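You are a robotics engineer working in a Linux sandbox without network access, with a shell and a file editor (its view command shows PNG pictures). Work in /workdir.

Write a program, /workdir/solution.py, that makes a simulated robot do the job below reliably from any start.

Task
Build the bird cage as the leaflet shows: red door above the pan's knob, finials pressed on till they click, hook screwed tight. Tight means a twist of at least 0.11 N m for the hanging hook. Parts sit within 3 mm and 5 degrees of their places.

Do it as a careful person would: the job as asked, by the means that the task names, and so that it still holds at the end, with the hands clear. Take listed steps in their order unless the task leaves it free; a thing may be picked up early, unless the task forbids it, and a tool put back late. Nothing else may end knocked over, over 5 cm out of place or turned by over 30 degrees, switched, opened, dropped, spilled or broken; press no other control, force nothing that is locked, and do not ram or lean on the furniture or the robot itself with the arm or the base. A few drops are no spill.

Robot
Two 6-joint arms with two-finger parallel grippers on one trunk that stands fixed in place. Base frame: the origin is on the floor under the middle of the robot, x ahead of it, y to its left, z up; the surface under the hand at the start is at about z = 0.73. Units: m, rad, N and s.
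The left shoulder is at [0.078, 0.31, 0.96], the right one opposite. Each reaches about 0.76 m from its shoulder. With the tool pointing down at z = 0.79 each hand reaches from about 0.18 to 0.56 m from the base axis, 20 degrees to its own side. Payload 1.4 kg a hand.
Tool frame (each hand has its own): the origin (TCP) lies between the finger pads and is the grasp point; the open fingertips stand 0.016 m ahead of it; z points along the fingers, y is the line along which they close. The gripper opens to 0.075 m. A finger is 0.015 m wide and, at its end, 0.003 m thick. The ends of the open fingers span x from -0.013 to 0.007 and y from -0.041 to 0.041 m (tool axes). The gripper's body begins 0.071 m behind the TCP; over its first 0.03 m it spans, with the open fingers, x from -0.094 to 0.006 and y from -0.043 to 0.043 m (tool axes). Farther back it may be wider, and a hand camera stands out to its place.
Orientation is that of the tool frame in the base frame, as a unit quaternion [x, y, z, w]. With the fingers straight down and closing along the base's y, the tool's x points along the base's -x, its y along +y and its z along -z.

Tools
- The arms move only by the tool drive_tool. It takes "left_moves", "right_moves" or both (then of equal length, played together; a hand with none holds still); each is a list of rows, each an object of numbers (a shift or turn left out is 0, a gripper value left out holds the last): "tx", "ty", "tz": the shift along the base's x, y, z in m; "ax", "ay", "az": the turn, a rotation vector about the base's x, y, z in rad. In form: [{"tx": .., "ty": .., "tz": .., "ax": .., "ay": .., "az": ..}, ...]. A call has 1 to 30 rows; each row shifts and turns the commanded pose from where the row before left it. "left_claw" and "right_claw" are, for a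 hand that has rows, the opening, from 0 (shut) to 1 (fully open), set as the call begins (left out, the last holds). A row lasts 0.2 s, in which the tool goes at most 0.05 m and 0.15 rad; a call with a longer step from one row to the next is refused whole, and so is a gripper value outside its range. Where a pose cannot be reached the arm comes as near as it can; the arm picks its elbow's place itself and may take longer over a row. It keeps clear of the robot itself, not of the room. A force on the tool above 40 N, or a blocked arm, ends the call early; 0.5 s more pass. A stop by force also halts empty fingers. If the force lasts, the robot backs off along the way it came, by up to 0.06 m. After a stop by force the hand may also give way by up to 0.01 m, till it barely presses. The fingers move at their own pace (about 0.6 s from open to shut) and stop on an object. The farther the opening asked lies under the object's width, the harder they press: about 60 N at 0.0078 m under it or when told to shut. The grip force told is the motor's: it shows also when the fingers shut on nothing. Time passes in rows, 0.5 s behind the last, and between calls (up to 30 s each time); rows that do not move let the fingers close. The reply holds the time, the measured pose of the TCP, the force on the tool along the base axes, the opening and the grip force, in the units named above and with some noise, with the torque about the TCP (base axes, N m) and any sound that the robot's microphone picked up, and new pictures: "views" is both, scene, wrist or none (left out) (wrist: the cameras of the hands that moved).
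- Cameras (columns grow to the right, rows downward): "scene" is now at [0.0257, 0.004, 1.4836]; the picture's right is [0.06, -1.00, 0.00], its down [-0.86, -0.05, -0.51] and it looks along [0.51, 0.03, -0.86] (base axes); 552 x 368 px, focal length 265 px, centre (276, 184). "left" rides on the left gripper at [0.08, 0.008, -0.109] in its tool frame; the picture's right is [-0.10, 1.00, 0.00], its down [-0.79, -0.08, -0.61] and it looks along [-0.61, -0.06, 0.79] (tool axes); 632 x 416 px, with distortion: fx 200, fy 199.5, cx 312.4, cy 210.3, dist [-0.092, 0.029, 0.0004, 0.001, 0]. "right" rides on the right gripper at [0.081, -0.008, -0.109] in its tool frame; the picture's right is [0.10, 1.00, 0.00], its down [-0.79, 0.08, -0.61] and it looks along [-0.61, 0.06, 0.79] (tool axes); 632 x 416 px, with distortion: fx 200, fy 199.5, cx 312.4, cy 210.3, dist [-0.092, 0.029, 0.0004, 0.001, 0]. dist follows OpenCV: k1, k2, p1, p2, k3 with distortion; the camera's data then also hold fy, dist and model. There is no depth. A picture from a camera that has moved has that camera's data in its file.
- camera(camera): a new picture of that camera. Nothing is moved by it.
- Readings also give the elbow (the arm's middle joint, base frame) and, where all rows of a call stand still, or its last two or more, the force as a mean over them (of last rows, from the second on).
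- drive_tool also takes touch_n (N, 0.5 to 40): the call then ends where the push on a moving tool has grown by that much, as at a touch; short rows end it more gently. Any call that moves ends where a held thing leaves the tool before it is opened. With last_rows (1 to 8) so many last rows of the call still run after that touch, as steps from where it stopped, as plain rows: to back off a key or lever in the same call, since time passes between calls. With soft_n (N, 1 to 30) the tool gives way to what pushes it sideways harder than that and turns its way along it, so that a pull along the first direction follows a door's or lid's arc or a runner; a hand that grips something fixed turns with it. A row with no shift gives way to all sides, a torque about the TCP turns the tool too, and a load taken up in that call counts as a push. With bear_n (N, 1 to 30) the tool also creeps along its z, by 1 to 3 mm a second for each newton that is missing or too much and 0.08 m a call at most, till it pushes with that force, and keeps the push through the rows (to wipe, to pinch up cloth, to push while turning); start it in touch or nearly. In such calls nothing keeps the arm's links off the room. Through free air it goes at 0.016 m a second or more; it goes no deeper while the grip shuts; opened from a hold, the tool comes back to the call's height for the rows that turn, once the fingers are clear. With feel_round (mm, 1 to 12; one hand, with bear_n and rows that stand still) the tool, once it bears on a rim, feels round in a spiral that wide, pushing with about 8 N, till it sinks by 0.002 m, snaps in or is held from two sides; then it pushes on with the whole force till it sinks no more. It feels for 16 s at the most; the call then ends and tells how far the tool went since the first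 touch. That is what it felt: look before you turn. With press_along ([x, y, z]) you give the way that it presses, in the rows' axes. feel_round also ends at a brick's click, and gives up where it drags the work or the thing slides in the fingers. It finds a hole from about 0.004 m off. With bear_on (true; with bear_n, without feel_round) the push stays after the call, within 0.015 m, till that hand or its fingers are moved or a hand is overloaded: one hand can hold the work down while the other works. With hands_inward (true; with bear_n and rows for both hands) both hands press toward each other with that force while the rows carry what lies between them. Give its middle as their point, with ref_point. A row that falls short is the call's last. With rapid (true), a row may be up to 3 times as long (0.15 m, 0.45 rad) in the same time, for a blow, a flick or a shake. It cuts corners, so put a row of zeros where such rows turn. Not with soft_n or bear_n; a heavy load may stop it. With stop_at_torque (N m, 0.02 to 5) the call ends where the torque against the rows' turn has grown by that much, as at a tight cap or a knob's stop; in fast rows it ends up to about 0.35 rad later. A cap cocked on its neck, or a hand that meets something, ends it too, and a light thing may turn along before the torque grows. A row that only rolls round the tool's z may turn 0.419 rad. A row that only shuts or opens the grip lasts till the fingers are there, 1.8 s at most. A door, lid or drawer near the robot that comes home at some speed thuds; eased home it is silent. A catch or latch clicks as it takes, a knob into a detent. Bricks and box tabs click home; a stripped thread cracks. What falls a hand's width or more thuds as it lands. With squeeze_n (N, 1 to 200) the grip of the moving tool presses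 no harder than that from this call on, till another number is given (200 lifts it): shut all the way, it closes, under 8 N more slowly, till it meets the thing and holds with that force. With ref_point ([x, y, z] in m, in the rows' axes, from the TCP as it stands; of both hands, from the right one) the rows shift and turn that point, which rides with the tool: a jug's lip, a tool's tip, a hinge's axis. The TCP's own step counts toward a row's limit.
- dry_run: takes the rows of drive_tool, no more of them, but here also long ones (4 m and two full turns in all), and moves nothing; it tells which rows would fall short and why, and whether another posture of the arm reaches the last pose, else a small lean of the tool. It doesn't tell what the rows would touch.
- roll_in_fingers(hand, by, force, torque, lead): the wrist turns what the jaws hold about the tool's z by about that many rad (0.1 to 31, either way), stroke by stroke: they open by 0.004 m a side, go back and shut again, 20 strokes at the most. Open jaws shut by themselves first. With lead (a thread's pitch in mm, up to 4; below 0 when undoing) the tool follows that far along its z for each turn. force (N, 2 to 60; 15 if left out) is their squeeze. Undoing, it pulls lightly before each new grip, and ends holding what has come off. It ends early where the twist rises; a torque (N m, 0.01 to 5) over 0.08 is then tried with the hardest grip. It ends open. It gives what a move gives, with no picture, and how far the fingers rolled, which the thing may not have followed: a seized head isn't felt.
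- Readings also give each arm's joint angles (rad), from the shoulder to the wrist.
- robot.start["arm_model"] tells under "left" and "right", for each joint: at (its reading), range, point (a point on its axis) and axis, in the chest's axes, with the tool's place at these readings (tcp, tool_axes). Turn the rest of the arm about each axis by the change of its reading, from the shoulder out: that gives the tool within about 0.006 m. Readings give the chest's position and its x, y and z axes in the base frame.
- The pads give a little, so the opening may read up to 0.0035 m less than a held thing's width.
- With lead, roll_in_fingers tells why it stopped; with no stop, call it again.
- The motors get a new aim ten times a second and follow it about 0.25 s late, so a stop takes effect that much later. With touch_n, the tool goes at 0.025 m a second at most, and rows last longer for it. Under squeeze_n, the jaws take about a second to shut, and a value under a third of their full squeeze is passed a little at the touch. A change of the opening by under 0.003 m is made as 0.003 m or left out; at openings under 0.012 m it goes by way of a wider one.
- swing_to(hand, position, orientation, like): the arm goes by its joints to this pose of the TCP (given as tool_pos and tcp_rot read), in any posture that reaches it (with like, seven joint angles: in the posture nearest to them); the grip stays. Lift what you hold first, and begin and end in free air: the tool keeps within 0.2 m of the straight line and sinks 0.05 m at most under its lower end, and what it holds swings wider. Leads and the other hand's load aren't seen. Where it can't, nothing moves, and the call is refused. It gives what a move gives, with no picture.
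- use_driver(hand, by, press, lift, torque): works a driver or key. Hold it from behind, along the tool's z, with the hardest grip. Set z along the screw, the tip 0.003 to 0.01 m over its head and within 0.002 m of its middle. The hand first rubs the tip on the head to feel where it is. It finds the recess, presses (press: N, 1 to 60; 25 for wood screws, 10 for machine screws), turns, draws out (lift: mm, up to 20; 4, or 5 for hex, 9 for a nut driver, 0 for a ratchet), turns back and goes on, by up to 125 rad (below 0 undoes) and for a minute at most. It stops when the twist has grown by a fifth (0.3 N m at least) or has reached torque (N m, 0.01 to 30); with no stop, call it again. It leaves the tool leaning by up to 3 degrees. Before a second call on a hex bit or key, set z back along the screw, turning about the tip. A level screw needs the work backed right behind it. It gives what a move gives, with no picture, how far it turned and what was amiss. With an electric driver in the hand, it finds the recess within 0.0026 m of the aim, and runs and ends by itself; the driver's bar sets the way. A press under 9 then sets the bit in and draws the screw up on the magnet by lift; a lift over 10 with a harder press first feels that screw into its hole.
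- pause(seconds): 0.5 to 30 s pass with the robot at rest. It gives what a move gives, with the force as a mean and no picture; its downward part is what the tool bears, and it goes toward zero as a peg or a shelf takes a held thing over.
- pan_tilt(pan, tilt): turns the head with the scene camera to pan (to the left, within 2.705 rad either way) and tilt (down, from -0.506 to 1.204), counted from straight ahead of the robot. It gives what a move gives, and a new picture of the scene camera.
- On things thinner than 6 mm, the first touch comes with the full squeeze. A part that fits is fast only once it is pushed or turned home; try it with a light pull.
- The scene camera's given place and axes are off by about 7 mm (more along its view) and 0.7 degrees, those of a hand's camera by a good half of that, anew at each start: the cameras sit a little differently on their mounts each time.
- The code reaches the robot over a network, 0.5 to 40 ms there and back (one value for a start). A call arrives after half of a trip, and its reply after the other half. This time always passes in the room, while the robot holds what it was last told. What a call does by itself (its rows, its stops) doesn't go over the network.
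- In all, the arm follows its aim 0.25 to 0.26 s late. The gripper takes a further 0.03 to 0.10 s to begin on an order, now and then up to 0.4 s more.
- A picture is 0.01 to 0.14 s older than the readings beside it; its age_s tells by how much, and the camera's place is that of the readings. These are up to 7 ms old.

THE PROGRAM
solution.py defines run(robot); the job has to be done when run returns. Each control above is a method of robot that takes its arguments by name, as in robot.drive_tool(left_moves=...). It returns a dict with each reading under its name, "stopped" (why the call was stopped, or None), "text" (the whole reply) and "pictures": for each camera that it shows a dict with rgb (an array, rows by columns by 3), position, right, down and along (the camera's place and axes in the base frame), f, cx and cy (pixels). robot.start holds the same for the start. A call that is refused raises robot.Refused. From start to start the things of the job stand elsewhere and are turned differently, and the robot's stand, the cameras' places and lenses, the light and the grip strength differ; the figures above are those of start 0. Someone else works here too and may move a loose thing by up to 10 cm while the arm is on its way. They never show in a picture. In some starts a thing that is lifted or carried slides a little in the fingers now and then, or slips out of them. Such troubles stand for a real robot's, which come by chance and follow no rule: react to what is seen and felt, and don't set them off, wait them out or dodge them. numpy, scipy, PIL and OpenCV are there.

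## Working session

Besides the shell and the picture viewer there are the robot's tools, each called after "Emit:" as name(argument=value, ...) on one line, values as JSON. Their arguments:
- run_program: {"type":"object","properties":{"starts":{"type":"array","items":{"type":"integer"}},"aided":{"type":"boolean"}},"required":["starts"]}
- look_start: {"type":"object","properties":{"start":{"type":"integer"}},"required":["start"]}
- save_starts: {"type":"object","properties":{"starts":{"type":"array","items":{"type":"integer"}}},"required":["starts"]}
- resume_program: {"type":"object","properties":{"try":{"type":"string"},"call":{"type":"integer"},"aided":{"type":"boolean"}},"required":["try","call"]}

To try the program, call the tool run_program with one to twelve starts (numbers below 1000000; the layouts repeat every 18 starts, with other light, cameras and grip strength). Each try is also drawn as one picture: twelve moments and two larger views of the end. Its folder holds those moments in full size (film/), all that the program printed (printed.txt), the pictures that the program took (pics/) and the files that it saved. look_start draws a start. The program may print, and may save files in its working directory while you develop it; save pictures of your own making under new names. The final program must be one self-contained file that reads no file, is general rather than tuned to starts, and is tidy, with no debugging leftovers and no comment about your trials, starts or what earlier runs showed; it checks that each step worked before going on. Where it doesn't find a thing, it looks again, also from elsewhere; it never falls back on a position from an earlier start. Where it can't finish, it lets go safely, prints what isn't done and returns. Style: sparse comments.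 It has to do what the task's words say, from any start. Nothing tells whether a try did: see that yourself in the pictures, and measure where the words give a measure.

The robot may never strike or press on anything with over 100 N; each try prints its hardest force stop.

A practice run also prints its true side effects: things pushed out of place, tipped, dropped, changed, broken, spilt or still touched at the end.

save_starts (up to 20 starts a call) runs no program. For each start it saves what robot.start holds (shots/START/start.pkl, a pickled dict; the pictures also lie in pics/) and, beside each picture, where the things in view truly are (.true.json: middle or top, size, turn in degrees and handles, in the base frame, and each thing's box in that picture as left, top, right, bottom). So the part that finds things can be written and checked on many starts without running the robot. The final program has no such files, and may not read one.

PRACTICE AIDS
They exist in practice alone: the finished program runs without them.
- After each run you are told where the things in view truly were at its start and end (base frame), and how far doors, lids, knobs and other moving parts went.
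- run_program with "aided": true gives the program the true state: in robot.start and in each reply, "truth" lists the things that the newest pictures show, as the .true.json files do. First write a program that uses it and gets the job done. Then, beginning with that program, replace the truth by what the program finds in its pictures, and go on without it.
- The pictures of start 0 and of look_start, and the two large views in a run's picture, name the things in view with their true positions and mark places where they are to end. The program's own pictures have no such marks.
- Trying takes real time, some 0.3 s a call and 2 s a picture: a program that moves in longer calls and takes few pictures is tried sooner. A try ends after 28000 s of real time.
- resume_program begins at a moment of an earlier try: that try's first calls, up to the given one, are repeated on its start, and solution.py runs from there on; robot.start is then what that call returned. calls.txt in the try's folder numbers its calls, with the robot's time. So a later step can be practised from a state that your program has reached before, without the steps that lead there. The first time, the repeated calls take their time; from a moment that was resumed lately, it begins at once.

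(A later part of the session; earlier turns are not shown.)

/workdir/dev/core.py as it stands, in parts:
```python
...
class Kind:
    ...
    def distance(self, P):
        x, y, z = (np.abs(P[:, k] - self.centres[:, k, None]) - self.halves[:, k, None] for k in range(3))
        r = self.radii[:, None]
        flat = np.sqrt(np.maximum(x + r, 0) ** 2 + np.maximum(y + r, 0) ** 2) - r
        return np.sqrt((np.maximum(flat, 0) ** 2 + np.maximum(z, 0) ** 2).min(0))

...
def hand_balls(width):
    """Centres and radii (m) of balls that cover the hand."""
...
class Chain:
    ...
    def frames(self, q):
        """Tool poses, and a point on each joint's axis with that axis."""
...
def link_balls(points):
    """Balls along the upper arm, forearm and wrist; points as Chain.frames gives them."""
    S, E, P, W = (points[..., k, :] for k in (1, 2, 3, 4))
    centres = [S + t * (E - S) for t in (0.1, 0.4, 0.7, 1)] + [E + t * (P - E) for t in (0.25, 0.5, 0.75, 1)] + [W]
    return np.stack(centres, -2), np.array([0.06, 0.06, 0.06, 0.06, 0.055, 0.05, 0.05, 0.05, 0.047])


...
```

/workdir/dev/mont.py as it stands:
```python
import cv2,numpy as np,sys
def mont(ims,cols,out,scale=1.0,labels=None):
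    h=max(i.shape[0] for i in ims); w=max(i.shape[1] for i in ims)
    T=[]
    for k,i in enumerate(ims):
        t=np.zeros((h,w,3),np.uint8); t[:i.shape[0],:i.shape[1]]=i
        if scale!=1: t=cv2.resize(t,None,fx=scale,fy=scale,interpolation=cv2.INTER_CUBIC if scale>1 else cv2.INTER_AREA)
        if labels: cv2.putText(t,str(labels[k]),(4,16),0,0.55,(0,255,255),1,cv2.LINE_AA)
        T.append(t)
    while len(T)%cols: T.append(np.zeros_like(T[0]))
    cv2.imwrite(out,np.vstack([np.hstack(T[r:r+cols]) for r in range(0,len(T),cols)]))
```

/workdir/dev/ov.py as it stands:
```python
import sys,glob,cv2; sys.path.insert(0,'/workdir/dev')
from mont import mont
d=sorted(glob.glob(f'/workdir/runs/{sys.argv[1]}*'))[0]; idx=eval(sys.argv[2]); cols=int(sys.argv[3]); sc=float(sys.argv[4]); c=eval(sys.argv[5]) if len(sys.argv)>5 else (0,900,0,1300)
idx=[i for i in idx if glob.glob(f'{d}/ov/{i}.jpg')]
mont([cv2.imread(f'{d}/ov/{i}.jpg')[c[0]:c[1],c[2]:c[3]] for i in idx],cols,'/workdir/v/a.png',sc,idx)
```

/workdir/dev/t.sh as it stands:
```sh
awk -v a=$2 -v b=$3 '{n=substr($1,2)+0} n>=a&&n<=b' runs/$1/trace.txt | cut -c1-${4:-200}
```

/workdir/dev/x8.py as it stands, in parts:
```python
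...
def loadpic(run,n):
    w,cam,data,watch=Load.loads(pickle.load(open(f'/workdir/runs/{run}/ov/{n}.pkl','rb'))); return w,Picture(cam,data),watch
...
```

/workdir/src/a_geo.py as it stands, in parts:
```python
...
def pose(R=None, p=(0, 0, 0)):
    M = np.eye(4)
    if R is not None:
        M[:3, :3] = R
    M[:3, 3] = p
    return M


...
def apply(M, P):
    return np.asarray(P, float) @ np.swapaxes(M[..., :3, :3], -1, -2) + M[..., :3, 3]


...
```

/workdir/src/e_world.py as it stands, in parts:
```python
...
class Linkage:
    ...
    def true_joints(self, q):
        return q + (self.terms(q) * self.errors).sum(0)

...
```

```bash
cd /workdir && bash dev/t.sh 029_start91 168 270 170
```

```text
[168] drive_tool r 21 {'right_claw': 0.47} t 274.4 F [-0.4, -0.3, -0.8] w 35.5
[169] see right inn 1.6 0.37 post block:0.41/60 [ 0.1  0.1  0.   0.   0.  -0. ] post:0.76/126 [-0.  0.  0.  0. -0. -0.]
[169] expect post 126 0.76
[170] drive_tool r 4  t 276.0 F [-0.2, 0.6, -0.2] w 35.5
[171] see right inn 0.2 0.07 post:0.69/145 [-0.  0. -0.  0.  0. -0.]
[171] expect post 145 0.69
[172] drive_tool r 6  t 278.0 F [-0.7, -0.1, -0.7] w 35.5
[173] drive_tool r 1 {'squeeze_n': 200, 'right_claw': 0.0} t 278.9 F [0.7, -0.7, 0.9] w 21.2
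[174] drive_tool r 8  t 281.1 F [0.0, -0.8, -0.4] w 21.1
[175] see right inn 0.4 0.10 post:0.42/139 [ 0.3 -0.1  0.1 -0.  -0.1 -0. ]
[176] drive_tool r 16  t 285.7 F [0.0, 0.2, 0.1] w 21.1
[177] slide post right 148 0.68 26.1 -> 0.81 45.4 [11.9 -0.   9.4  0.  -0.9 -0.1]
[177] see right inn 2.3 0.70 base:0.93/58 [-0.  -0.2 -0.  -0.   0.  -0. ] post:0.81/163 [  2.2  -0.3 -15.   -0.1  -1.2  -0. ]
[178] drive_tool r 3  t 287.6 F [-0.2, -0.3, -0.9] w 21.1
[179] see right inn 0.2 0.07 base:0.94/48 [-0. -0.  0. -0.  0. -0.] post:0.84/162 [ 0.2  0.  -0.1  0.  -0.1 -0. ]
[179] == checkpoint hover real 447
[180] drive_tool r 7  t 289.8 F [0.7, 0.5, -0.4] w 21.1
[181] see right inn 0.8 0.31 base:0.92/53 [-0.1 -0.  -0.  -0.   0.   0. ] post:0.84/162 [-0.  -0.  -0.  -0.   0.1 -0. ]
[181]    hover [-1. -1.] [-0.3 -1.3  1.7] [ 8.7 -8.5  0.1] [ 0.7  0.5 -0.4]
[182] drive_tool r 4  t 291.3 F [0.1, -0.6, 0.8] w 21.1
[182]    dip [ 1.  -1.4 -4.6] [ 8.8 -8.5 -0.2] [ 0.1 -0.6  0.8]
[183] drive_tool r 2  t 292.3 F [1.1, 2.0, 1.0] w 21.1
[183]    slid [ 1.5  1.2 -4.5] [ 8.6 -8.6 -0.1] [1.1 2.  1. ]
[184] drive_tool r 16  t 296.0 F [0.5, -0.3, 0.1] w 21.1
[184]    up [  3.5   0.7 -10.3] [ 0.   0.7 -0.2] [ 0.5 -0.3  0.1]
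[185] drive_tool r 2  t 297.0 F [0.0, 0.8, -0.8] w 21.1
[186] see right inn 1.2 0.20 base:0.93/96 [-0. -0.  0. -0.  0. -0.] post:0.84/155 [ 0.1  0.   0.   0.  -0.  -0. ]
[186]    seen [ 1.3  0.7 -8.5] [-0.2  0.3 -0.2] [ 0.   0.8 -0.8]
[187] drive_tool r 7 {'touch_n': 5} t 299.2 F [-0.2, 0.4, 2.4] w 21.1
[188] see right inn 0.7 0.06 base:0.92/110 [-0. -0.  0.  0.  0. -0.] post:0.82/152 [ 0.1  0.  -0.1  0.  -0.1 -0. ]
[188] down [ 0.5 -0.5  1.1 -0.2 -0.2 -0.2]
[189] drive_tool r 2  t 300.5 F [-0.6, -0.1, -0.3] w 21.1
[190] drive_tool r 1 {'right_claw': 0.47} t 301.4 F [-0.3, 0.0, 0.1] w 35.1
[191] drive_tool r 6  t 303.2 F [0.3, 0.3, -0.3] w 35.1
[192] see right inn 0.6 0.16 base:0.90/90 [ 0. -0.  0. -0.  0. -0.] post:0.94/140 [ 0.  -0.3  0.1 -0.  -0.   0.1]
[192] seated post [ 0.3  0.   0.1  0.  -0.   0.1] 140 0.9361805161988562
[192] expect post 140 0.94
[192] == checkpoint step 8 done real 466
[193] pan_tilt r 0 {'pan': 0.0, 'tilt': 1.05} t 304.5 F [0.1, 0.3, -0.4] w 35.1
[193] fit post right 0.2 tilt 60 [  0.   0. 130.] 0.0
[194] drive_tool r 16 {'right_claw': 0.47} t 308.5 F [-0.5, -0.8, 0.2] w 35.1
[195] see right inn 1.7 0.30 post block:0.28/39 [-0.   0.1  0.   0.  -0.  -0. ] post:0.77/150 [-0.  0. -0.  0.  0. -0.]
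[195] expect post 150 0.77
[196] drive_tool r 3  t 309.9 F [-0.3, -1.7, 0.4] w 35.1
[197] see right inn 0.4 0.05 post:0.55/131 [-0.1  0.  -0.   0.   0.  -0. ]
[197] expect post 131 0.55
[198] drive_tool r 5  t 311.6 F [-0.2, -0.8, -0.6] w 35.1
[199] drive_tool r 1 {'squeeze_n': 200, 'right_claw': 0.0} t 312.6 F [0.3, -0.6, 0.2] w 21.2
[200] drive_tool r 8  t 314.7 F [0.2, -0.6, 0.0] w 21.2
[201] see right inn 1.4 0.20 post:0.52/147 [-0.1  0.   0.1  0.  -0.   0. ]
[202] drive_tool r 17  t 319.5 F [0.1, 0.4, -0.3] w 21.2
[203] see right inn 2.1 0.54 base:0.56/3 [ 0.1 -0.2  0.   0.  -0.  -0. ] post:0.73/150 [-0.1 -0.1  0.1 -0.  -0.  -0. ]
[203] == checkpoint hover real 483
[204] drive_tool r 6  t 322.1 F [-0.8, -0.6, 1.2] w 21.2
[205] see right inn 0.5 0.24 base:1.00/22 [ 0. -0. -0. -0.  0.  0.] post:0.69/150 [ 0.1 -0.1 -0.1 -0.  -0.1 -0. ]
[205]    hover [-1. -1.] [-10.1  -6.4  19.3] [ 10.5 -10.8  -0.7] [-0.8 -0.6  1.2]
[206] drive_tool r 6  t 324.8 F [2.0, 1.3, 0.8] w 21.2
[206]    dip [-12.6  -9.4  11.1] [ 11.  -11.1  -0.7] [2.  1.3 0.8]
[207] drive_tool r 2  t 325.7 F [2.3, 1.5, 0.7] w 21.2
[207]    slid [-5.6 -1.   2. ] [ 9.5 -9.6 -0.6] [2.3 1.5 0.7]
[208] drive_tool r 13  t 328.8 F [0.2, 0.2, 0.0] w 21.2
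[208]    up [-5.9  4.3 -8.7] [ 0.2 -0.3 -0.9] [0.2 0.2 0. ]
[209] drive_tool r 2  t 329.8 F [2.0, 0.0, 0.0] w 21.2
[210] see right inn 2.2 0.26 base:0.95/63 [ 1.7 -5.9  0.1 -0.1  0.   2.1] post:0.72/143 [ 0. -0. -0. -0. -0. -0.]
[210]    seen [-16.7   7.1  -8.3] [-0.2 -0.5 -3.4] [2. 0. 0.]
[211] drive_tool r 7 {'touch_n': 5} t 331.6 F [-0.7, -0.8, -0.7] w 21.2 stopped in row 4 (right hand): the force on the tool changed by as much as was asked; the commande
[212] see right inn 0.6 0.17 base:0.95/72 [ 0.2 -0.   0.1 -0.   0.   0. ] post:0.71/142 [ 0. -0.  0. -0. -0. -0.]
[212] down [ 6.5 18.  21.4  1.9 -0.2 -3. ]
[213] drive_tool r 7 {'touch_n': 5} t 333.4 F [-0.9, 0.4, -0.7] w 21.2 stopped in row 4 (right hand): the force on the tool changed by as much as was asked; the commanded
[214] see right inn 0.3 0.10 base:0.96/74 [ 0. -0.  0. -0.  0.  0.] post:0.71/141 [ 0. -0. -0. -0. -0. -0.]
[214] down [ 6.1 18.2 21.   2.4 -0.4 -2.5]
[215] drive_tool r 6  t 335.4 F [1.6, 0.3, -1.5] w 21.2
[216] drive_tool r 5  t 336.9 F [1.3, 0.5, 0.5] w 21.2
[217] see right inn 0.4 0.04 base:0.06/9 [ 0.1 -0.1  0.1  0.  -0.   0. ] post:0.67/151 [ 0.2 -0.  -0.   0.  -0.1 -0. ]
[217]    hover [-1.  1.] [-7.4  2.1 13.4] [-7.  -9.9 -0.7] [1.3 0.5 0.5]
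[218] drive_tool r 6  t 339.5 F [1.2, 0.5, 0.6] w 21.2
[218]    dip [-7.4  1.   6.8] [ -7.9 -10.1  -0.7] [1.2 0.5 0.6]
[219] drive_tool r 2  t 340.5 F [2.9, -0.6, 1.3] w 21.2
[219]    slid [-6.1  2.6  6.1] [ -7.9 -10.1  -0.8] [ 2.9 -0.6  1.3]
[220] drive_tool r 13  t 343.6 F [1.4, 0.4, -0.5] w 21.2
[220]    up [-4.6  4.6 -5.5] [ 0.7 -0.7 -0. ] [ 1.4  0.4 -0.5]
[221] drive_tool r 2  t 344.6 F [1.1, 1.3, -0.6] w 21.2
[222] see right inn 0.6 0.08 base:1.00/59 [-0.1 -5.4 -0.1  0.  -0.1  2.1] post:0.71/146 [ 0.2 -0.  -0.1 -0.  -0.1 -0. ]
[222]    seen [-14.3   0.6  -4.7] [ 0.7 -0.8 -2.1] [ 1.1  1.3 -0.6]
[223] drive_tool r 7 {'touch_n': 5} t 346.8 F [-0.9, -0.2, -1.0] w 21.2 stopped in row 6 (right hand): the force on the tool changed by as much as was asked; the commande
[224] see right inn 0.8 0.23 base:0.95/80 [-0.1 -0.1 -0.2  0.   0.   0. ] post:0.71/144 [ 0.2 -0.  -0.1 -0.  -0.1 -0. ]
[224] down [ 0.2 15.2 21.   2.3  0.3 -1.7]
[225] drive_tool r 6 {'touch_n': 5} t 348.4 F [-0.1, -0.2, 0.2] w 21.2 stopped in row 3 (right hand): the force on the tool changed by as much as was asked; the commanded
[226] see right inn 0.2 0.05 base:0.95/81 [ 0.1 -0.   0.1 -0.   0.   0.1] post:0.71/145 [ 0.2 -0.  -0.1 -0.  -0.1 -0. ]
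[226] down [ 0.4 15.7 20.8  2.5  0.1 -1.6]
[227] drive_tool r 6  t 350.4 F [1.4, 2.4, -0.7] w 21.2
[228] drive_tool r 5  t 351.9 F [0.6, -0.1, -0.1] w 21.2
[229] see right inn 1.4 0.21 base:0.94/45 [-0.4 -4.1 -0.1 -0.1  0.1  1.8] post:0.75/151 [ 0.1 -0.  -0.  -0.  -0.1 -0. ]
[229]    hover [ 1. -1.] [15.9  2.9 12.6] [ 9.6  6.9 -2.4] [ 0.6 -0.1 -0.1]
[230] drive_tool r 8  t 354.9 F [1.2, 0.0, 0.5] w 21.2
[230]    dip [13.6 -0.9  6.7] [ 9.4  6.6 -0.9] [1.2 0.  0.5]
[231] drive_tool r 2  t 355.9 F [1.8, 0.9, 0.4] w 21.2
[231]    slid [14.6  1.6  5.5] [ 9.3  6.7 -0.9] [1.8 0.9 0.4]
[232] drive_tool r 13  t 359.0 F [1.2, 2.0, 0.7] w 21.2
[232]    up [ 3.6  3.  -6.1] [ 0.2 -0.4 -0.8] [1.2 2.  0.7]
[233] drive_tool r 2  t 360.0 F [1.2, -0.4, 0.2] w 21.2
[234] see right inn 0.3 0.08 base:1.00/62 [ 0.  -7.   0.   0.  -0.1  2.2] post:0.70/140 [ 0.1 -0.  -0.  -0.  -0.1 -0. ]
[234]    seen [13.9  6.8 -6. ] [ 0.2 -0.4 -3.1] [ 1.2 -0.4  0.2]
[235] drive_tool r 7 {'touch_n': 5} t 361.8 F [1.9, 0.9, -0.9] w 21.2 stopped in row 5 (right hand): the force on the tool changed by as much as was asked; the commanded 
[236] see right inn 1.2 0.26 base:0.93/83 [-0.  -0.3 -0.   0.  -0.   0.1] post:0.70/144 [ 0.1 -0.  -0.1 -0.  -0.1 -0. ]
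[236] down [ 4.8 14.1 20.9  1.3 -0.3 -2.2]
[237] drive_tool r 6 {'touch_n': 5} t 363.5 F [0.3, 0.1, -0.6] w 21.2 stopped in row 3 (right hand): the force on the tool changed by as much as was asked; the commanded 
[238] see right inn 0.1 0.04 base:0.96/82 [ 0.  -0.2  0.   0.   0.   0.1] post:0.70/144 [ 0. -0. -0.  0. -0. -0.]
[238] down [ 4.2 14.8 20.8  1.5 -0.3 -2.1]
[239] drive_tool r 6  t 365.6 F [2.4, 0.2, -1.3] w 21.2
[240] drive_tool r 5  t 367.1 F [1.2, -0.7, -0.1] w 21.2
[241] see right inn 1.0 0.24 base:0.74/7 [-0.4 -1.7  0.1  0.2 -0.1  0.6] post:0.74/152 [ 0.1 -0.  -0.  -0.  -0.1 -0. ]
[241]    hover [1. 1.] [15.6 -0.7 13.5] [-7.3  6.9 -1.7] [ 1.2 -0.7 -0.1]
[242] drive_tool r 7  t 370.0 F [0.2, 0.0, -0.1] w 21.2
[242]    dip [-0.   2.8  0.7] [-8.4  8.1 -0.1] [ 0.2  0.  -0.1]
[243] drive_tool r 2  t 370.9 F [0.6, -1.2, -0.4] w 21.2
[243]    slid [ 0.1  6.3 -2.9] [-8.4  8.8  0.3] [ 0.6 -1.2 -0.4]
[244] drive_tool r 13  t 374.1 F [1.3, 2.8, 0.2] w 21.2
[244]    up [-1.1  4.5 -9.1] [0.6 0.  0.3] [1.3 2.8 0.2]
[245] drive_tool r 2  t 375.0 F [0.8, 1.8, -1.3] w 21.2
[246] see right inn 1.0 0.21 base:0.93/78 [-3.8 -9.3 -0.3 -0.1 -0.   4.3] post:0.68/146 [ 0.1 -0.  -0.1 -0.  -0.1 -0. ]
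[246]    seen [14.5 -6.1 -9.8] [ 0.4  0.  -3.8] [ 0.8  1.8 -1.3]
[247] drive_tool r 8 {'touch_n': 5} t 376.8 F [-1.5, -2.0, 0.1] w 21.2 stopped in row 4 (right hand): the force on the tool changed by as much as was asked; the commanded
[248] see right inn 1.1 0.18 base:0.86/80 [-0.1 -0.1  0.  -0.   0.1  0.1] post:0.67/148 [ 0.1 -0.  -0.   0.  -0.1 -0. ]
[248] down [ 4.8 14.9 21.6  1.   0.2 -3.2]
[249] drive_tool r 7 {'touch_n': 5} t 378.6 F [-0.2, -1.0, 0.8] w 21.2 stopped in row 4 (right hand): the force on the tool changed by as much as was asked; the commanded
[250] see right inn 1.1 0.17 base:0.93/80 [ 0.  -0.1  0.1 -0.   0.   0. ] post:0.67/146 [ 0.1 -0.  -0.  -0.  -0.  -0. ]
[250] down [ 4.2 15.5 20.5  1.4 -0.1 -2.7]
[251] drive_tool r 6  t 380.7 F [1.3, -0.3, -0.2] w 21.2
[252] drive_tool r 5  t 382.2 F [1.1, 1.1, -0.3] w 21.2
[253] see right inn 0.9 0.23 base:0.96/48 [-0.2 -4.3 -0.3 -0.  -0.   1.7] post:0.56/157 [ 0.1 -0.  -0.  -0.  -0.1 -0. ]
[253]    hover [-1. -1.] [-11.6   2.2   9.8] [ 8.7 -9.6 -2.3] [ 1.1  1.1 -0.3]
[254] drive_tool r 6  t 385.0 F [2.3, 1.7, -1.2] w 21.2
[254]    dip [-9.2 -1.3  7.3] [  9.6 -10.5  -0.7] [ 2.3  1.7 -1.2]
[255] drive_tool r 2  t 385.9 F [1.2, 1.7, 1.0] w 21.2
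[255]    slid [-9.4 -0.   7.1] [  9.7 -10.9  -0.8] [1.2 1.7 1. ]
[256] drive_tool r 13  t 389.1 F [1.9, -0.2, 0.8] w 21.2
[256]    up [-9.1  0.7 -0. ] [ 0.9 -1.6 -0.8] [ 1.9 -0.2  0.8]
[257] drive_tool r 2  t 390.0 F [1.2, 0.1, -0.6] w 21.2
[258] see right inn 1.4 0.20 base:0.95/54 [-0.4 -1.7  0.5 -0.1  0.2  0.6] post:0.68/151 [ 0.1 -0.  -0.1 -0.  -0.1 -0. ]
[258]    seen [-12.5   2.    0.3] [ 0.6 -1.9 -1.6] [ 1.2  0.1 -0.6]
[259] drive_tool r 4  t 392.4 F [-0.2, -1.0, -0.8] w 21.2
[260] drive_tool r 5  t 393.9 F [0.8, 0.8, -0.1] w 21.2
[261] see right inn 0.8 0.22 base:0.97/23 [ 1.3 -7.9 -0.   0.1 -0.1  3.1] post:0.63/153 [ 1.6 -0.   0.1 -0.  -0.7 -0. ]
[261]    hover [-1.  1.] [-14.    0.2   6.5] [-8.1 -9.  -2.7] [ 0.8  0.8 -0.1]
[262] drive_tool r 8  t 397.2 F [1.5, 0.9, 1.2] w 21.2
[262]    dip [-8.8  0.9  6.1] [ -8.  -10.2  -0.6] [1.5 0.9 1.2]
[263] drive_tool r 2  t 397.9 F [2.4, 0.7, 0.0] w 21.2 right hand out of reach, approached as far as the arm can: row 1 (row 1: the arm would meet the robot's body; short
[263] TROUBLE the right arm came too near the robot
[263] == checkpoint trouble real 634
[264] drive_tool r 3  t 399.1 F [1.3, 0.8, 0.2] w 21.2
[265] drive_tool r 23  t 404.2 F [-0.4, -0.2, -1.5] w 21.2
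[266] pan_tilt r 0 {'pan': 0.0, 'tilt': 1.05} t 405.3 F [-0.3, 0.3, 0.0] w 21.2
[267] drive_tool r 28  t 412.9 F [-0.3, -0.6, -0.7] w 21.2
[268] see right inn 1.2 0.20 post:0.40/122 [ 1.7 -0.  -0.1 -0.  -0.7 -0. ]
[269] drive_tool r 10 {'touch_n': 5} t 416.5 F [-0.3, -0.5, 0.2] w 21.2 stopped in row 10 (right hand): the force on the tool changed by as much as was asked; the command
[270] drive_tool r 6  t 418.2 F [0.2, -2.3, 5.8] w 21.2
```

```bash
cd /workdir && cat dev/why.py | head -40; python3 dev/ov.py 029_start91 "[203,205,210,222]" 2 0.5
```

```text
import sys; sys.path.insert(0,'/workdir/dev')
from dry import *
import io,contextlib
def blame(space,q):
    out=[]; ob=space.obstacles; ot=space.other
    for o in ob:
        space.obstacles=[o]; space.other=None; g=space.clearance(q)[0]
        if g<0.008: out.append((o[0].name,round(float(g)*1000,1)))
    space.obstacles=[]; space.other=ot; out.append(('arm/table',round(space.clearance(q)[0]*1000,1))); space.obstacles=ob; return out
_path=Space.path
def path(self,a,b,**k):
    r=_path(self,a,b,**k)
    if r is None: print('NO PATH',self.arm.side,'from',self.arm.chain.tool(a)[:3,3]*1000,np.round(a,2).tolist(),blame(self,a),'to',self.arm.chain.tool(b)[:3,3]*1000,np.round(b,2).tolist(),blame(self,b),file=sys.stderr)
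    return r
Space.path=path
if __name__=='__main__':
  for s in eval(sys.argv[1]):
    job=load('fake',s); out=[]; core.log=lambda *a:out.append(a)
    try:
        with contextlib.redirect_stdout(io.StringIO()): go(job)
    except Trouble as e:
        print(s,job.k,e,[a for a in out if a[0]=='fit'][-1],[f.name for f in traceback.extract_tb(e.__traceback__)][2:])
        open(f'/workdir/runs/fake/ck/{100+s}.pkl','wb').write(Dump.dumps((job,0,'fail')))
```

View /workdir/runs/029_start91/film.png

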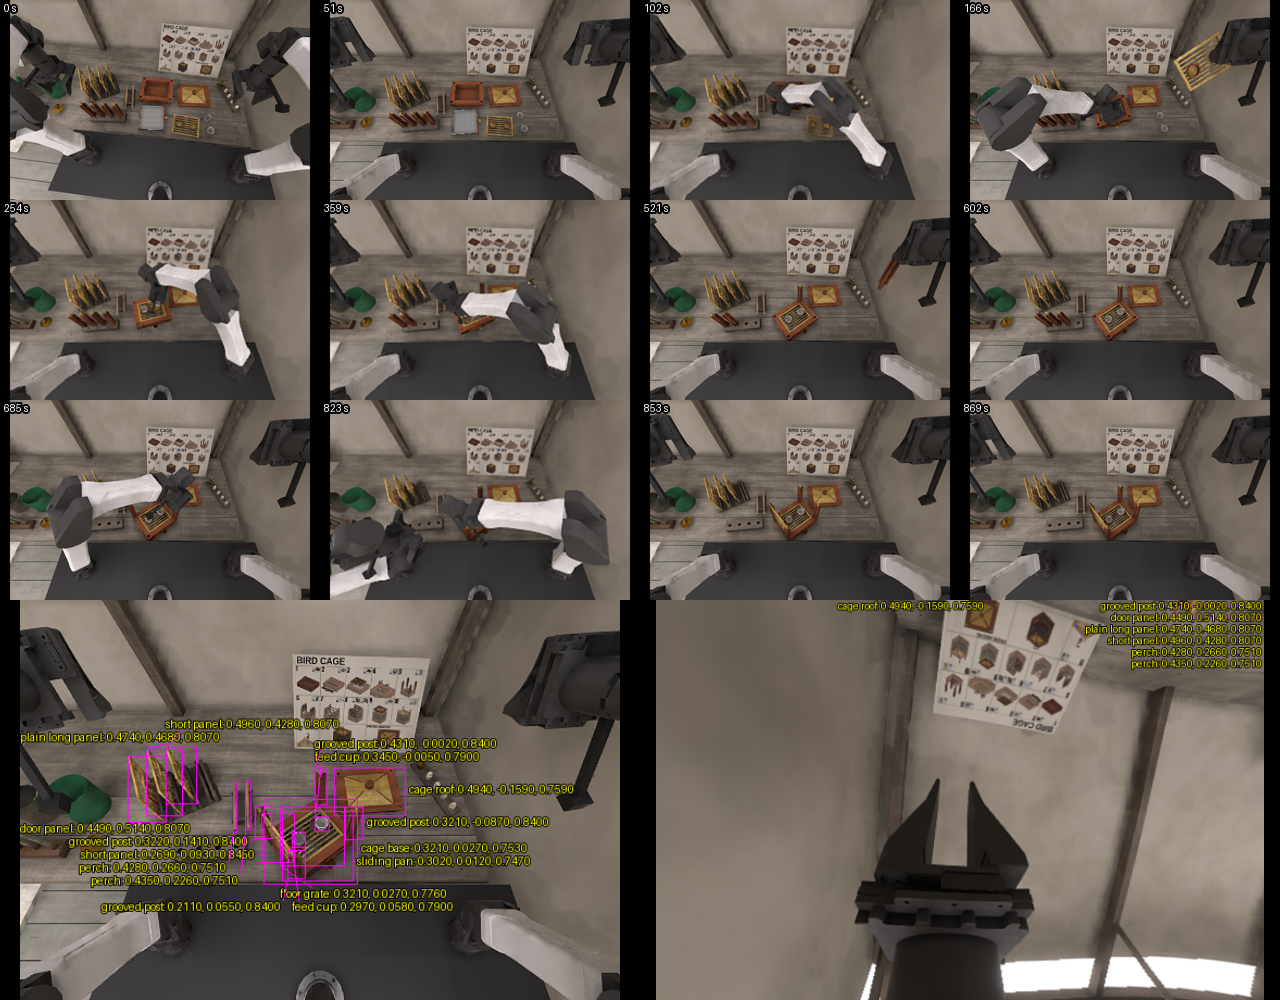

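```bash
cd /workdir && cat dev/x8.py | head -20; cat > dev/x30.py <<'EOF'
from x8 import *
import sys
run=sys.argv[1]
for n in eval(sys.argv[2]):
    w=loadpic(run,n)[0]
    arm=[t for t in w.things if t.in_hand][0].parent
    T,pts,_=arm.chain.frames(arm.true_joints(arm.q))
    hb=hand_balls(0.0355); L,r=link_balls(pts)
    P=np.r_[apply(T,hb[:,:3]),L]; R=np.r_[hb[:,3],r]
    for t in w.things:
        if t.in_hand: continue
        g=t.kind.distance(apply(inv(t.pose),P))-R
        k=g.argmin()
        if g[k]<0.03: print(n,t.kind.name,t.pose[:3,3]*1000,'gap %.1f'%(g[k]*1000),'ball',k,len(hb),apply(inv(T),P[k])*1000,R[k], 'top in tool',apply(inv(T)@t.pose,[0,0,t.kind.high[2]])*1000)
    print('  tool',T[:3,3]*1000,T[:3,2],'W',pts[4]*1000,'P',pts[3]*1000,'E',pts[2]*1000,np.round(arm.q,2).tolist())
EOF
cd dev && python3 x30.py 029_start91 "[203,205,210,212,217,222,229,234,253,261]"
```

```text
import sys; sys.path.insert(0,'/workdir/dev')
from dry import *
def loadpic(run,n):
    w,cam,data,watch=Load.loads(pickle.load(open(f'/workdir/runs/{run}/ov/{n}.pkl','rb'))); return w,Picture(cam,data),watch
def tint(w,pic,thing):
    mesh=thing.kind.mesh; view=inv(w.camera_pose(pic))
    marks=mesh.quads[np.isin(mesh.stuff,(RED,WOOD))]
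    if not len(marks): return 0,0
    P=apply(view@thing.pose,marks.reshape(-1,3)); xy=P[:,:2]/np.maximum(P[:,2:],.01); low,high=np.clip((xy.min(0),xy.max(0)),-1.6,1.6)
    xy=np.stack(np.meshgrid(*(np.arange(a,b,1.5/pic.f[0]) for a,b in zip(low,high))),-1).reshape(-1,2)
    _,body,stuff,_=cast(xy,w.bodies(pic)); uv=pic.bend(xy); k=(body==w.things.index(thing))&np.isin(stuff,(RED,WOOD))&pic.inside(uv)
    if not k.any(): return 0,0
    l=likeness(tones(pic.sample(uv[k])),stuff[k]); return k.sum(),l.mean()
if __name__=='__main__':
  for run in sys.argv[1].split():
    print(run)
    for f in sorted(int(os.path.basename(f)[:-4]) for f in glob.glob(f'/workdir/runs/{run}/ov/*.pkl')):
        w,pic,watch=loadpic(run,f)
        if not(f<23 or any(t.kind is RACK for t in watch)): continue
        L=[t for t in w.of_kind(LONG,DOOR) if not t.seated]
  tool [412.5 150.8 931.8] [ 0.8  0.2 -0.5] W [ 296.   120.9 1054.6] P [ 268.5   71.8 1102.5] E [ 149.4 -140.7 1168. ] [1.09, 0.65, 1.41, 0.18, -0.72, 0.54]
  tool [403.1 131.2 918.6] [ 0.9  0.3 -0.3] W [ 271.5   76.6 1014.7] P [ 238.8   18.3 1046.2] E [ 136.2 -164.5 1186.6] [1.09, 0.52, 1.87, -0.41, -0.74, 0.56]
  tool [417.9 149.4 893.6] [ 0.8  0.2 -0.5] W [ 300.8  120.2 1015.9] P [ 272.8   71.3 1063.7] E [ 156.5 -131.6 1158.5] [1.08, 0.7, 1.48, 0.06, -0.73, 0.56]
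  tool [418.3 147.7 892.5] [ 0.8  0.2 -0.5] W [ 298.   117.7 1011.5] P [ 269.4   67.5 1057.6] E [ 155.3 -132.9 1160. ] [1.09, 0.7, 1.52, -0.0, -0.74, 0.54]
  tool [383.6 162.2 914.8] [ 0.9  0.2 -0.4] W [ 246.7  135.3 1015.2] P [ 222.1   78.1 1055. ] E [ 132.9 -130.1 1166.2] [1.2, 0.66, 1.6, -0.15, -0.91, 0.4]
  tool [405.3 152.8 897.4] [ 0.8  0.3 -0.5] W [ 290.6  115.1 1019.7] P [ 262.6   64.7 1066. ] E [ 150.1 -137.9 1165.7] [1.1, 0.66, 1.55, 0.01, -0.69, 0.53]
  tool [423.1 138.6 913.7] [ 0.7  0.3 -0.6] W [ 333.8   84.3 1050.1] P [ 301.8   39.3 1099.2] E [ 161.9 -157.1 1173.4] [0.98, 0.61, 1.48, 0.17, -0.44, 0.61]
  tool [390.3 147.5 897. ] [ 0.8  0.3 -0.5] W [ 278.9  104.7 1020.6] P [ 251.3   53.8 1066.6] E [ 142.8 -146.9 1174.4] [1.11, 0.61, 1.63, -0.03, -0.65, 0.5]
  tool [348.2 124.8 911.6] [ 0.8  0.5 -0.4] W [ 236.1   44.1 1014. ] P [ 205.6  -15.6 1045.1] E [ 116.  -190.6 1203.2] [1.13, 0.39, 2.09, -0.5, -0.55, 0.46]
  tool [316.6 154.3 909.7] [ 0.8  0.4 -0.4] W [ 193.5   97.3 1015.1] P [ 173.2   36.9 1052.7] E [ 106.3 -162.2 1192.4] [1.28, 0.48, 1.91, -0.31, -0.75, 0.29]
```

View /workdir/v/a.png

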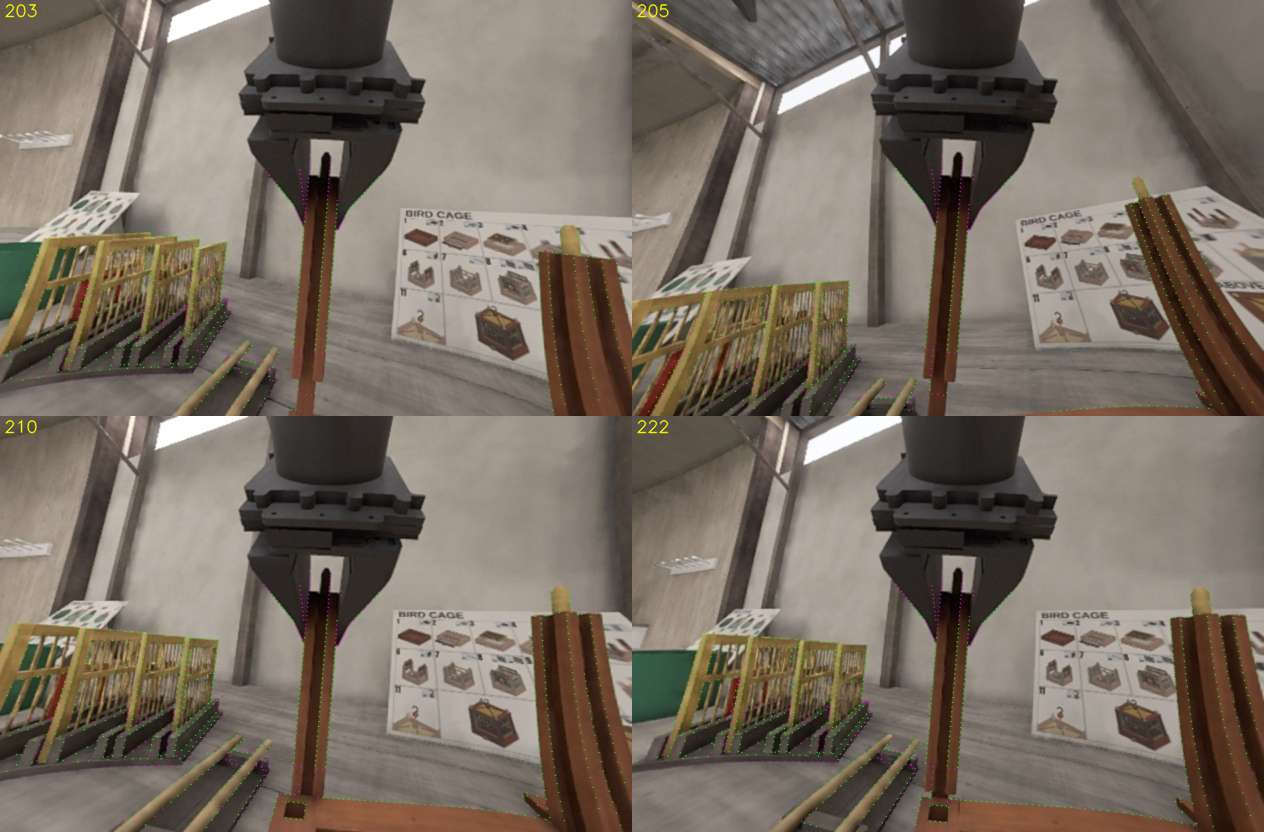

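```bash
cd /workdir && python3 - <<'EOF'
import cv2,numpy as np
ims=[]
for n in (197,201,203,205,179):
    im=cv2.imread(f'runs/029_start91/ov/{n}.jpg')[250:832,540:760].copy()
    im=cv2.resize(im,None,fx=1.3,fy=1.3,interpolation=cv2.INTER_CUBIC); cv2.putText(im,str(n),(5,25),0,.8,(0,255,255),2); ims.append(im)
cv2.imwrite('v/a.png',np.hstack(ims))
EOF
```

```text
(no output)
```

View /workdir/v/a.png

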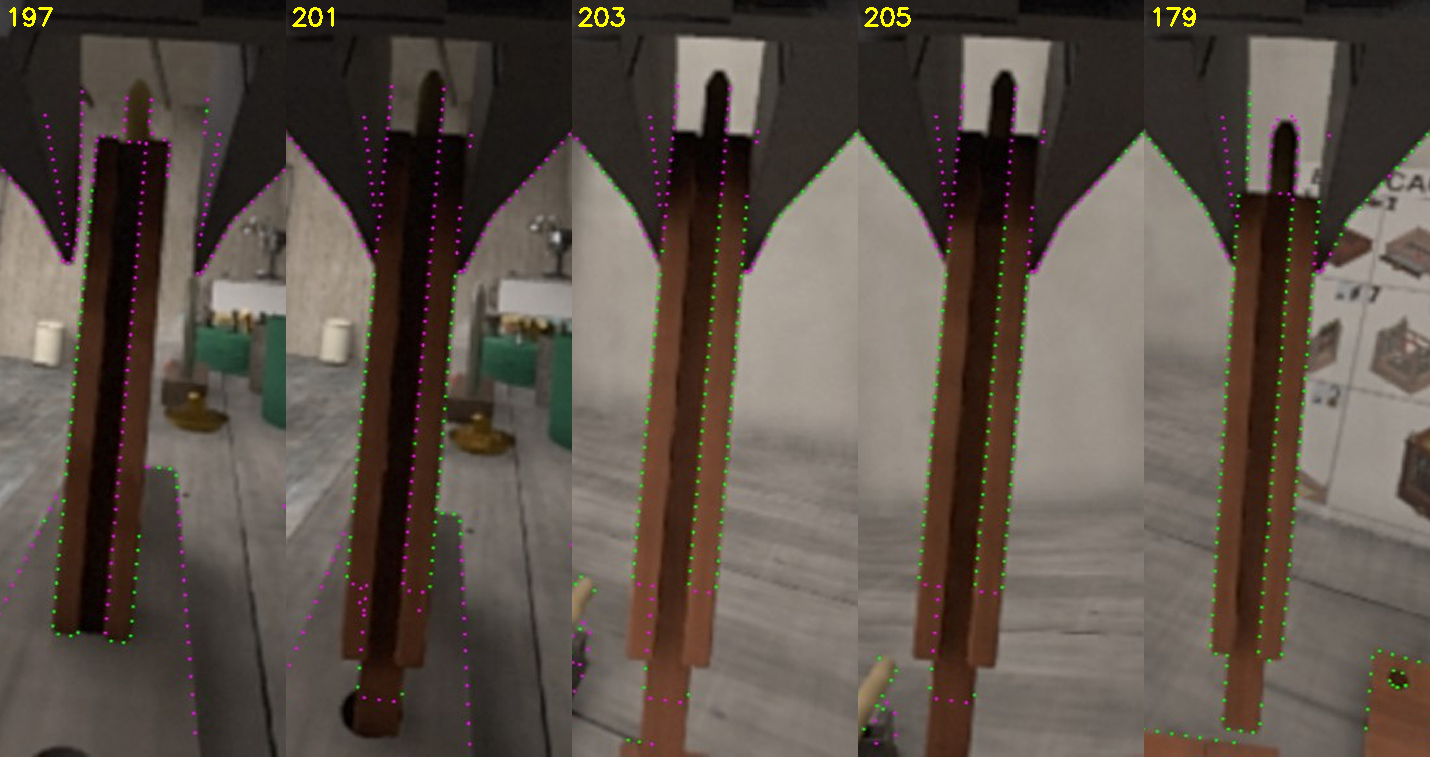

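```bash
cd /workdir && bash dev/t.sh 029_start92 536 1305 230 | grep -v "drive_tool\|see \|checkpoint\|expect\|pan_tilt\|   hover\|   dip\|   seen\|down \|pressed\|seated\|truth" | head -120
```

```text
[542] TROUBLE the finial slipped out
[544] guess finial scene 0.0 [0. 0. 0. 0. 0. 0.]
[544] find dropped finial scene 0.44 [ 674.7 -290.6  726.4] t0 r5 | 0.82 [ 664.5 -386.5  735.3] t90 r-1 |
[546] guess finial right 0.0 [0. 0. 0. 0. 0. 0.]
[546] find dropped finial right 0.53 [ 646.3 -423.1  734.1] t4 r-13 | 0.69 [ 663.5 -410.4  735.3] t90 r1 |
[547] TROUBLE no grip takes the finial to its place
[549] fit finial right -0.1 tilt 40 [ 0.  0. 10.] 0.0
[575] fit finial right -0.03 tilt 20 [ 0.  0. 10.] -14.999999999999996
[601] nudge -0.69 right [-18.9 -85.9   0. ] -0.28
[610] guess finial scene 0.0 [0. 0. 0. 0. 0. 0.]
[610] find dropped finial scene 0.44 [ 771.9 -557.5  725.5] t0 r6 | 0.78 [ 664.2 -385.6  735.5] t90 r-1 |
[612] guess finial right 0.0 [0. 0. 0. 0. 0. 0.]
[612] find dropped finial right 0.55 [ 652.3 -389.9  734.3] t2 r13 | 0.71 [ 671.3 -412.3  735.4] t88 r1 |
[612] nudge -0.69 right [  6.5 -57.6   0. ] -0.26
[621] guess finial scene 0.0 [0. 0. 0. 0. 0. 0.]
[621] find dropped finial scene 0.46 [ 680.4 -297.9  726.4] t0 r6 | 0.81 [ 670.1 -390.6  735.4] t90 r-0 |
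[623] guess finial right 0.0 [0. 0. 0. 0. 0. 0.]
[623] find dropped finial right 0.54 [ 707.1 -386.5  726.3] t1 r72 | 0.67 [ 674.3 -452.1  735.8] t89 r1 |
[623] nudge 0.07 right [-87.1 -12.4   0. ] -0.15
[632] guess finial scene 0.0 [0. 0. 0. 0. 0. 0.]
[632] find dropped finial scene 0.46 [ 704.5 -519.6  726.1] t0 r5 | 0.82 [ 675.4 -395.4  735.3] t91 r-0 |
[634] guess finial right 0.0 [0. 0. 0. 0. 0. 0.]
[634] find dropped finial right 0.46 [ 706.9 -387.6  726.2] t1 r-36 | 0.68 [ 682.7 -453.8  735.2] t89 r1 |
[634] nudge 0.2 right [-80.7 -35.1   0. ] -0.16
[643] guess finial scene 0.0 [0. 0. 0. 0. 0. 0.]
[643] find dropped finial scene 0.45 [ 704.4 -518.8  726.1] t0 r5 | 0.76 [ 622.1 -383.7  800.9] t90 r1 |
[645] guess finial right 0.0 [0. 0. 0. 0. 0. 0.]
[645] find dropped finial right 0.53 [ 619.6 -372.5  792.7] t1 r118 | 0.60 [ 605.  -399.7  800.8] t89 r1 |
[647] guess finial right 0.0 [0. 0. 0. 0. 0. 0.]
[647] find dropped finial right 0.59 [ 676.1 -401.1  726.8] t2 r-1 | 0.72 [ 695.9 -247.7  735.1] t89 r-1 |
[649] guess finial right 0.0 [0. 0. 0. 0. 0. 0.]
[649] find dropped finial right 0.51 [ 686.1 -248.2  726.3] t1 r112 | 0.66 [ 706.2 -242.4  735.4] t90 r-0 |
[651] guess finial right 0.0 [0. 0. 0. 0. 0. 0.]
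[651] find dropped finial right 0.58 [ 683.2 -473.6  726.7] t1 r20 | 0.72 [ 705.1 -297.9  735.5] t89 r1 |
[653] guess finial right 0.0 [0. 0. 0. 0. 0. 0.]
[653] find dropped finial right 0.52 [ 685.3 -250.5  726.3] t1 r95 | 0.67 [ 701.3 -301.   735.3] t89 r1 |
[653] fit finial right -0.39 tilt 40 [0. 0. 8.] 116.14876726285108
[661] TROUBLE missed the finial
[663] guess finial scene 0.0 [0. 0. 0. 0. 0. 0.]
[663] find dropped finial scene 0.46 [ 710.6 -516.5  726.1] t0 r5 | 0.79 [ 706.3 -303.8  735.2] t90 r1 |
[665] guess finial right 0.0 [0. 0. 0. 0. 0. 0.]
[665] find dropped finial right 0.54 [ 701.6 -295.9  726.2] t1 r-155 | 0.67 [ 720.6 -300.3  735.4] t89 r1 |
[666] changed? strip 27 0.38
[666] find again strip scene 0.6 (array([ 528.9, -379.5,  727.6]), np.float64(-2.928264506266679))
[666] nudge 0.1 right [-43.  -38.9   0. ] -0.43
[675] guess finial scene 0.0 [0. 0. 0. 0. 0. 0.]
[675] find dropped finial scene 0.46 [ 710.1 -516.5  726.2] t0 r5 | 0.79 [ 707.2 -304.1  735.3] t90 r1 |
[677] guess finial right 0.0 [0. 0. 0. 0. 0. 0.]
[677] find dropped finial right 0.53 [ 701.8 -294.   726.3] t0 r-116 | 0.66 [ 719.6 -299.5  735.6] t89 r1 |
[677] nudge 0.06 right [-45.  -36.6   0. ] -0.46
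[686] guess finial scene 0.0 [0. 0. 0. 0. 0. 0.]
[686] find dropped finial scene 0.46 [ 710.5 -517.3  726.2] t0 r5 | 0.78 [ 632.5 -382.7  800.9] t90 r1 |
[688] guess finial right 0.0 [0. 0. 0. 0. 0. 0.]
[688] find dropped finial right 0.47 [ 604.2 -387.   792.1] t4 r-5 | 0.63 [ 613.  -417.6  801. ] t90 r1 |
[690] guess finial right 0.0 [0. 0. 0. 0. 0. 0.]
[690] find dropped finial right 0.60 [ 704.4 -295.   726.5] t1 r-14 | 0.67 [ 706.2 -286.   735. ] t90 r-1 |
[692] guess finial right 0.0 [0. 0. 0. 0. 0. 0.]
[692] find dropped finial right 0.54 [ 703.1 -295.3  726.3] t0 r177 | 0.65 [ 719.2 -298.9  735.4] t89 r1 |
[694] guess finial right 0.0 [0. 0. 0. 0. 0. 0.]
[694] find dropped finial right 0.61 [ 725.8 -207.8  726.7] t2 r31 | 0.71 [ 686.7 -460.1  736.2] t89 r1 |
[696] guess finial right 0.0 [0. 0. 0. 0. 0. 0.]
[696] find dropped finial right 0.57 [ 704.3 -478.1  726.3] t2 r-52 | 0.68 [ 697.6 -422.4  735.2] t89 r1 |
[696] nudge -0.69 right [ 28.1 -83.4   0. ] -0.29
[705] guess finial scene 0.0 [0. 0. 0. 0. 0. 0.]
[705] find dropped finial scene 0.46 [ 710.4 -517.3  726.2] t0 r5 | 0.78 [ 710.1 -304.4  735.2] t90 r1 |
[707] guess finial right 0.0 [0. 0. 0. 0. 0. 0.]
[707] find dropped finial right 0.51 [ 702.2 -297.8  725.9] t1 r151 | 0.68 [ 721.4 -298.9  735.5] t89 r1 |
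[707] nudge 0.06 right [-43.3 -38.6   0. ] -0.53
[716] guess finial scene 0.0 [0. 0. 0. 0. 0. 0.]
[716] find dropped finial scene 0.46 [ 710.5 -517.3  726.2] t0 r5 | 0.79 [ 713.6 -303.3  735.2] t90 r1 |
[718] guess finial right 0.0 [0. 0. 0. 0. 0. 0.]
[718] find dropped finial right 0.54 [ 713.1 -299.9  727. ] t1 r-20 | 0.67 [ 725.9 -299.1  735.4] t89 r1 |
[718] nudge 0.16 right [-32.7 -47.9   0. ] -0.46
[727] guess finial scene 0.0 [0. 0. 0. 0. 0. 0.]
[727] find dropped finial scene 0.46 [ 710.6 -517.3  726.3] t0 r4 | 0.77 [ 632.6 -381.1  801. ] t90 r1 |
[729] guess finial right 0.0 [0. 0. 0. 0. 0. 0.]
[729] find dropped finial right 0.46 [ 610.8 -375.1  792.2] t2 r6 | 0.65 [ 618.5 -396.5  800.5] t88 r1 |
[731] guess finial right 0.0 [0. 0. 0. 0. 0. 0.]
[731] find dropped finial right 0.59 [ 708.7 -524.7  726.3] t1 r9 | 0.69 [ 688.8 -436.6  735.4] t90 r-1 |
[733] guess finial right 0.0 [0. 0. 0. 0. 0. 0.]
[733] find dropped finial right 0.58 [ 703.8 -478.1  726.4] t2 r-59 | 0.67 [ 701.  -398.9  735. ] t88 r-1 |
[733] nudge -0.66 right [-16.  -28.8   0. ] -0.2
[742] guess finial scene 0.0 [0. 0. 0. 0. 0. 0.]
[742] find dropped finial scene 0.46 [ 711.1 -517.2  726.2] t0 r5 | 0.82 [ 631.7 -383.4  801. ] t90 r1 |
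[744] guess finial right 0.0 [0. 0. 0. 0. 0. 0.]
[744] find dropped finial right 0.46 [ 625.8 -373.3  792.3] t2 r-33 | 0.64 [ 616.2 -396.4  800.8] t90 r1 |
[746] guess finial right 0.0 [0. 0. 0. 0. 0. 0.]
[746] find dropped finial right 0.63 [ 708.4 -295.1  726.6] t0 r36 | 0.73 [ 725.2 -237.2  735.2] t90 r-1 |
[748] guess finial right 0.0 [0. 0. 0. 0. 0. 0.]
[748] find dropped finial right 0.54 [ 721.9 -234.3  726.6] t1 r-18 | 0.67 [ 723.8 -249.   735.5] t89 r-1 |
[748] nudge -0.64 right [20.1 26.1  0. ] -0.14
[757] guess finial scene 0.0 [0. 0. 0. 0. 0. 0.]
[757] find dropped finial scene 0.46 [ 714.3 -287.4  726.3] t0 r5 | 0.80 [ 718.7 -297.5  735.2] t90 r1 |
[759] guess finial right 0.0 [0. 0. 0. 0. 0. 0.]
[759] find dropped finial right 0.55 [ 721.1 -294.4  726.7] t1 r-16 | 0.65 [ 717.7 -277.5  735.1] t89 r-1 |
[761] guess finial scene 0.0 [0. 0. 0. 0. 0. 0.]
[761] find dropped finial scene 0.46 [ 714.1 -287.5  726.3] t0 r5 | 0.79 [ 717.9 -297.6  735.2] t90 r1 |
[763] guess finial right 0.0 [0. 0. 0. 0. 0. 0.]
[763] find dropped finial right 0.57 [ 720.5 -294.2  726.7] t1 r-32 | 0.64 [ 736.7 -237.1  735.4] t90 r-1 |
[765] guess finial right 0.0 [0. 0. 0. 0. 0. 0.]
[765] find dropped finial right 0.59 [ 721.1 -295.4  726.6] t1 r-36 | 0.73 [ 697.9 -415.8  735.6] t89 r1 |
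[767] guess finial right 0.0 [0. 0. 0. 0. 0. 0.]
[767] find dropped finial right 0.56 [ 690.8 -387.7  726.5] t1 r19 | 0.69 [ 696.4 -417.   735.5] t89 r1 |
[767] nudge -0.63 right [ -7.2 -32.2   0. ] -0.09
[776] guess finial scene 0.0 [0. 0. 0. 0. 0. 0.]
[776] find dropped finial scene 0.46 [ 714.  -288.6  726.3] t0 r5 | 0.76 [ 720.3 -300.3  735.2] t90 r1 |
[778] guess finial right 0.0 [0. 0. 0. 0. 0. 0.]
[778] find dropped finial right 0.56 [ 720.2 -296.1  726.7] t1 r-28 | 0.65 [ 711.2 -291.1  734.9] t88 r-0 |
[780] guess finial right 0.0 [0. 0. 0. 0. 0. 0.]
[780] find dropped finial right 0.66 [ 727.5 -237.3  726.4] t1 r57 | 0.72 [ 694.7 -412.4  735.5] t91 r1 |
[782] guess finial right 0.0 [0. 0. 0. 0. 0. 0.]
[782] find dropped finial right 0.57 [ 690.9 -388.4  726.5] t1 r22 | 0.70 [ 697.9 -417.2  735.4] t89 r1 |
[782] TROUBLE the finial does not come to lie handy
[784] changed? strip 27 0.44
[784] find again strip scene 0.64 (array([ 528.3, -379.9,  727.7]), np.float64(-3.346787180470874))
[784] nudge -0.64 right [  2.8 -32.9   0. ] -0.14
[793] guess finial scene 0.0 [0. 0. 0. 0. 0. 0.]
[793] find dropped finial scene 0.46 [ 715.5 -291.7  726.3] t0 r5 | 0.76 [ 693.7 -385.2  735.3] t90 r-0 |
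[795] guess finial right 0.0 [0. 0. 0. 0. 0. 0.]
[795] find dropped finial right 0.54 [ 691.8 -387.1  726.6] t1 r-3 | 0.67 [ 693.8 -451.5  735.2] t88 r1 |
```

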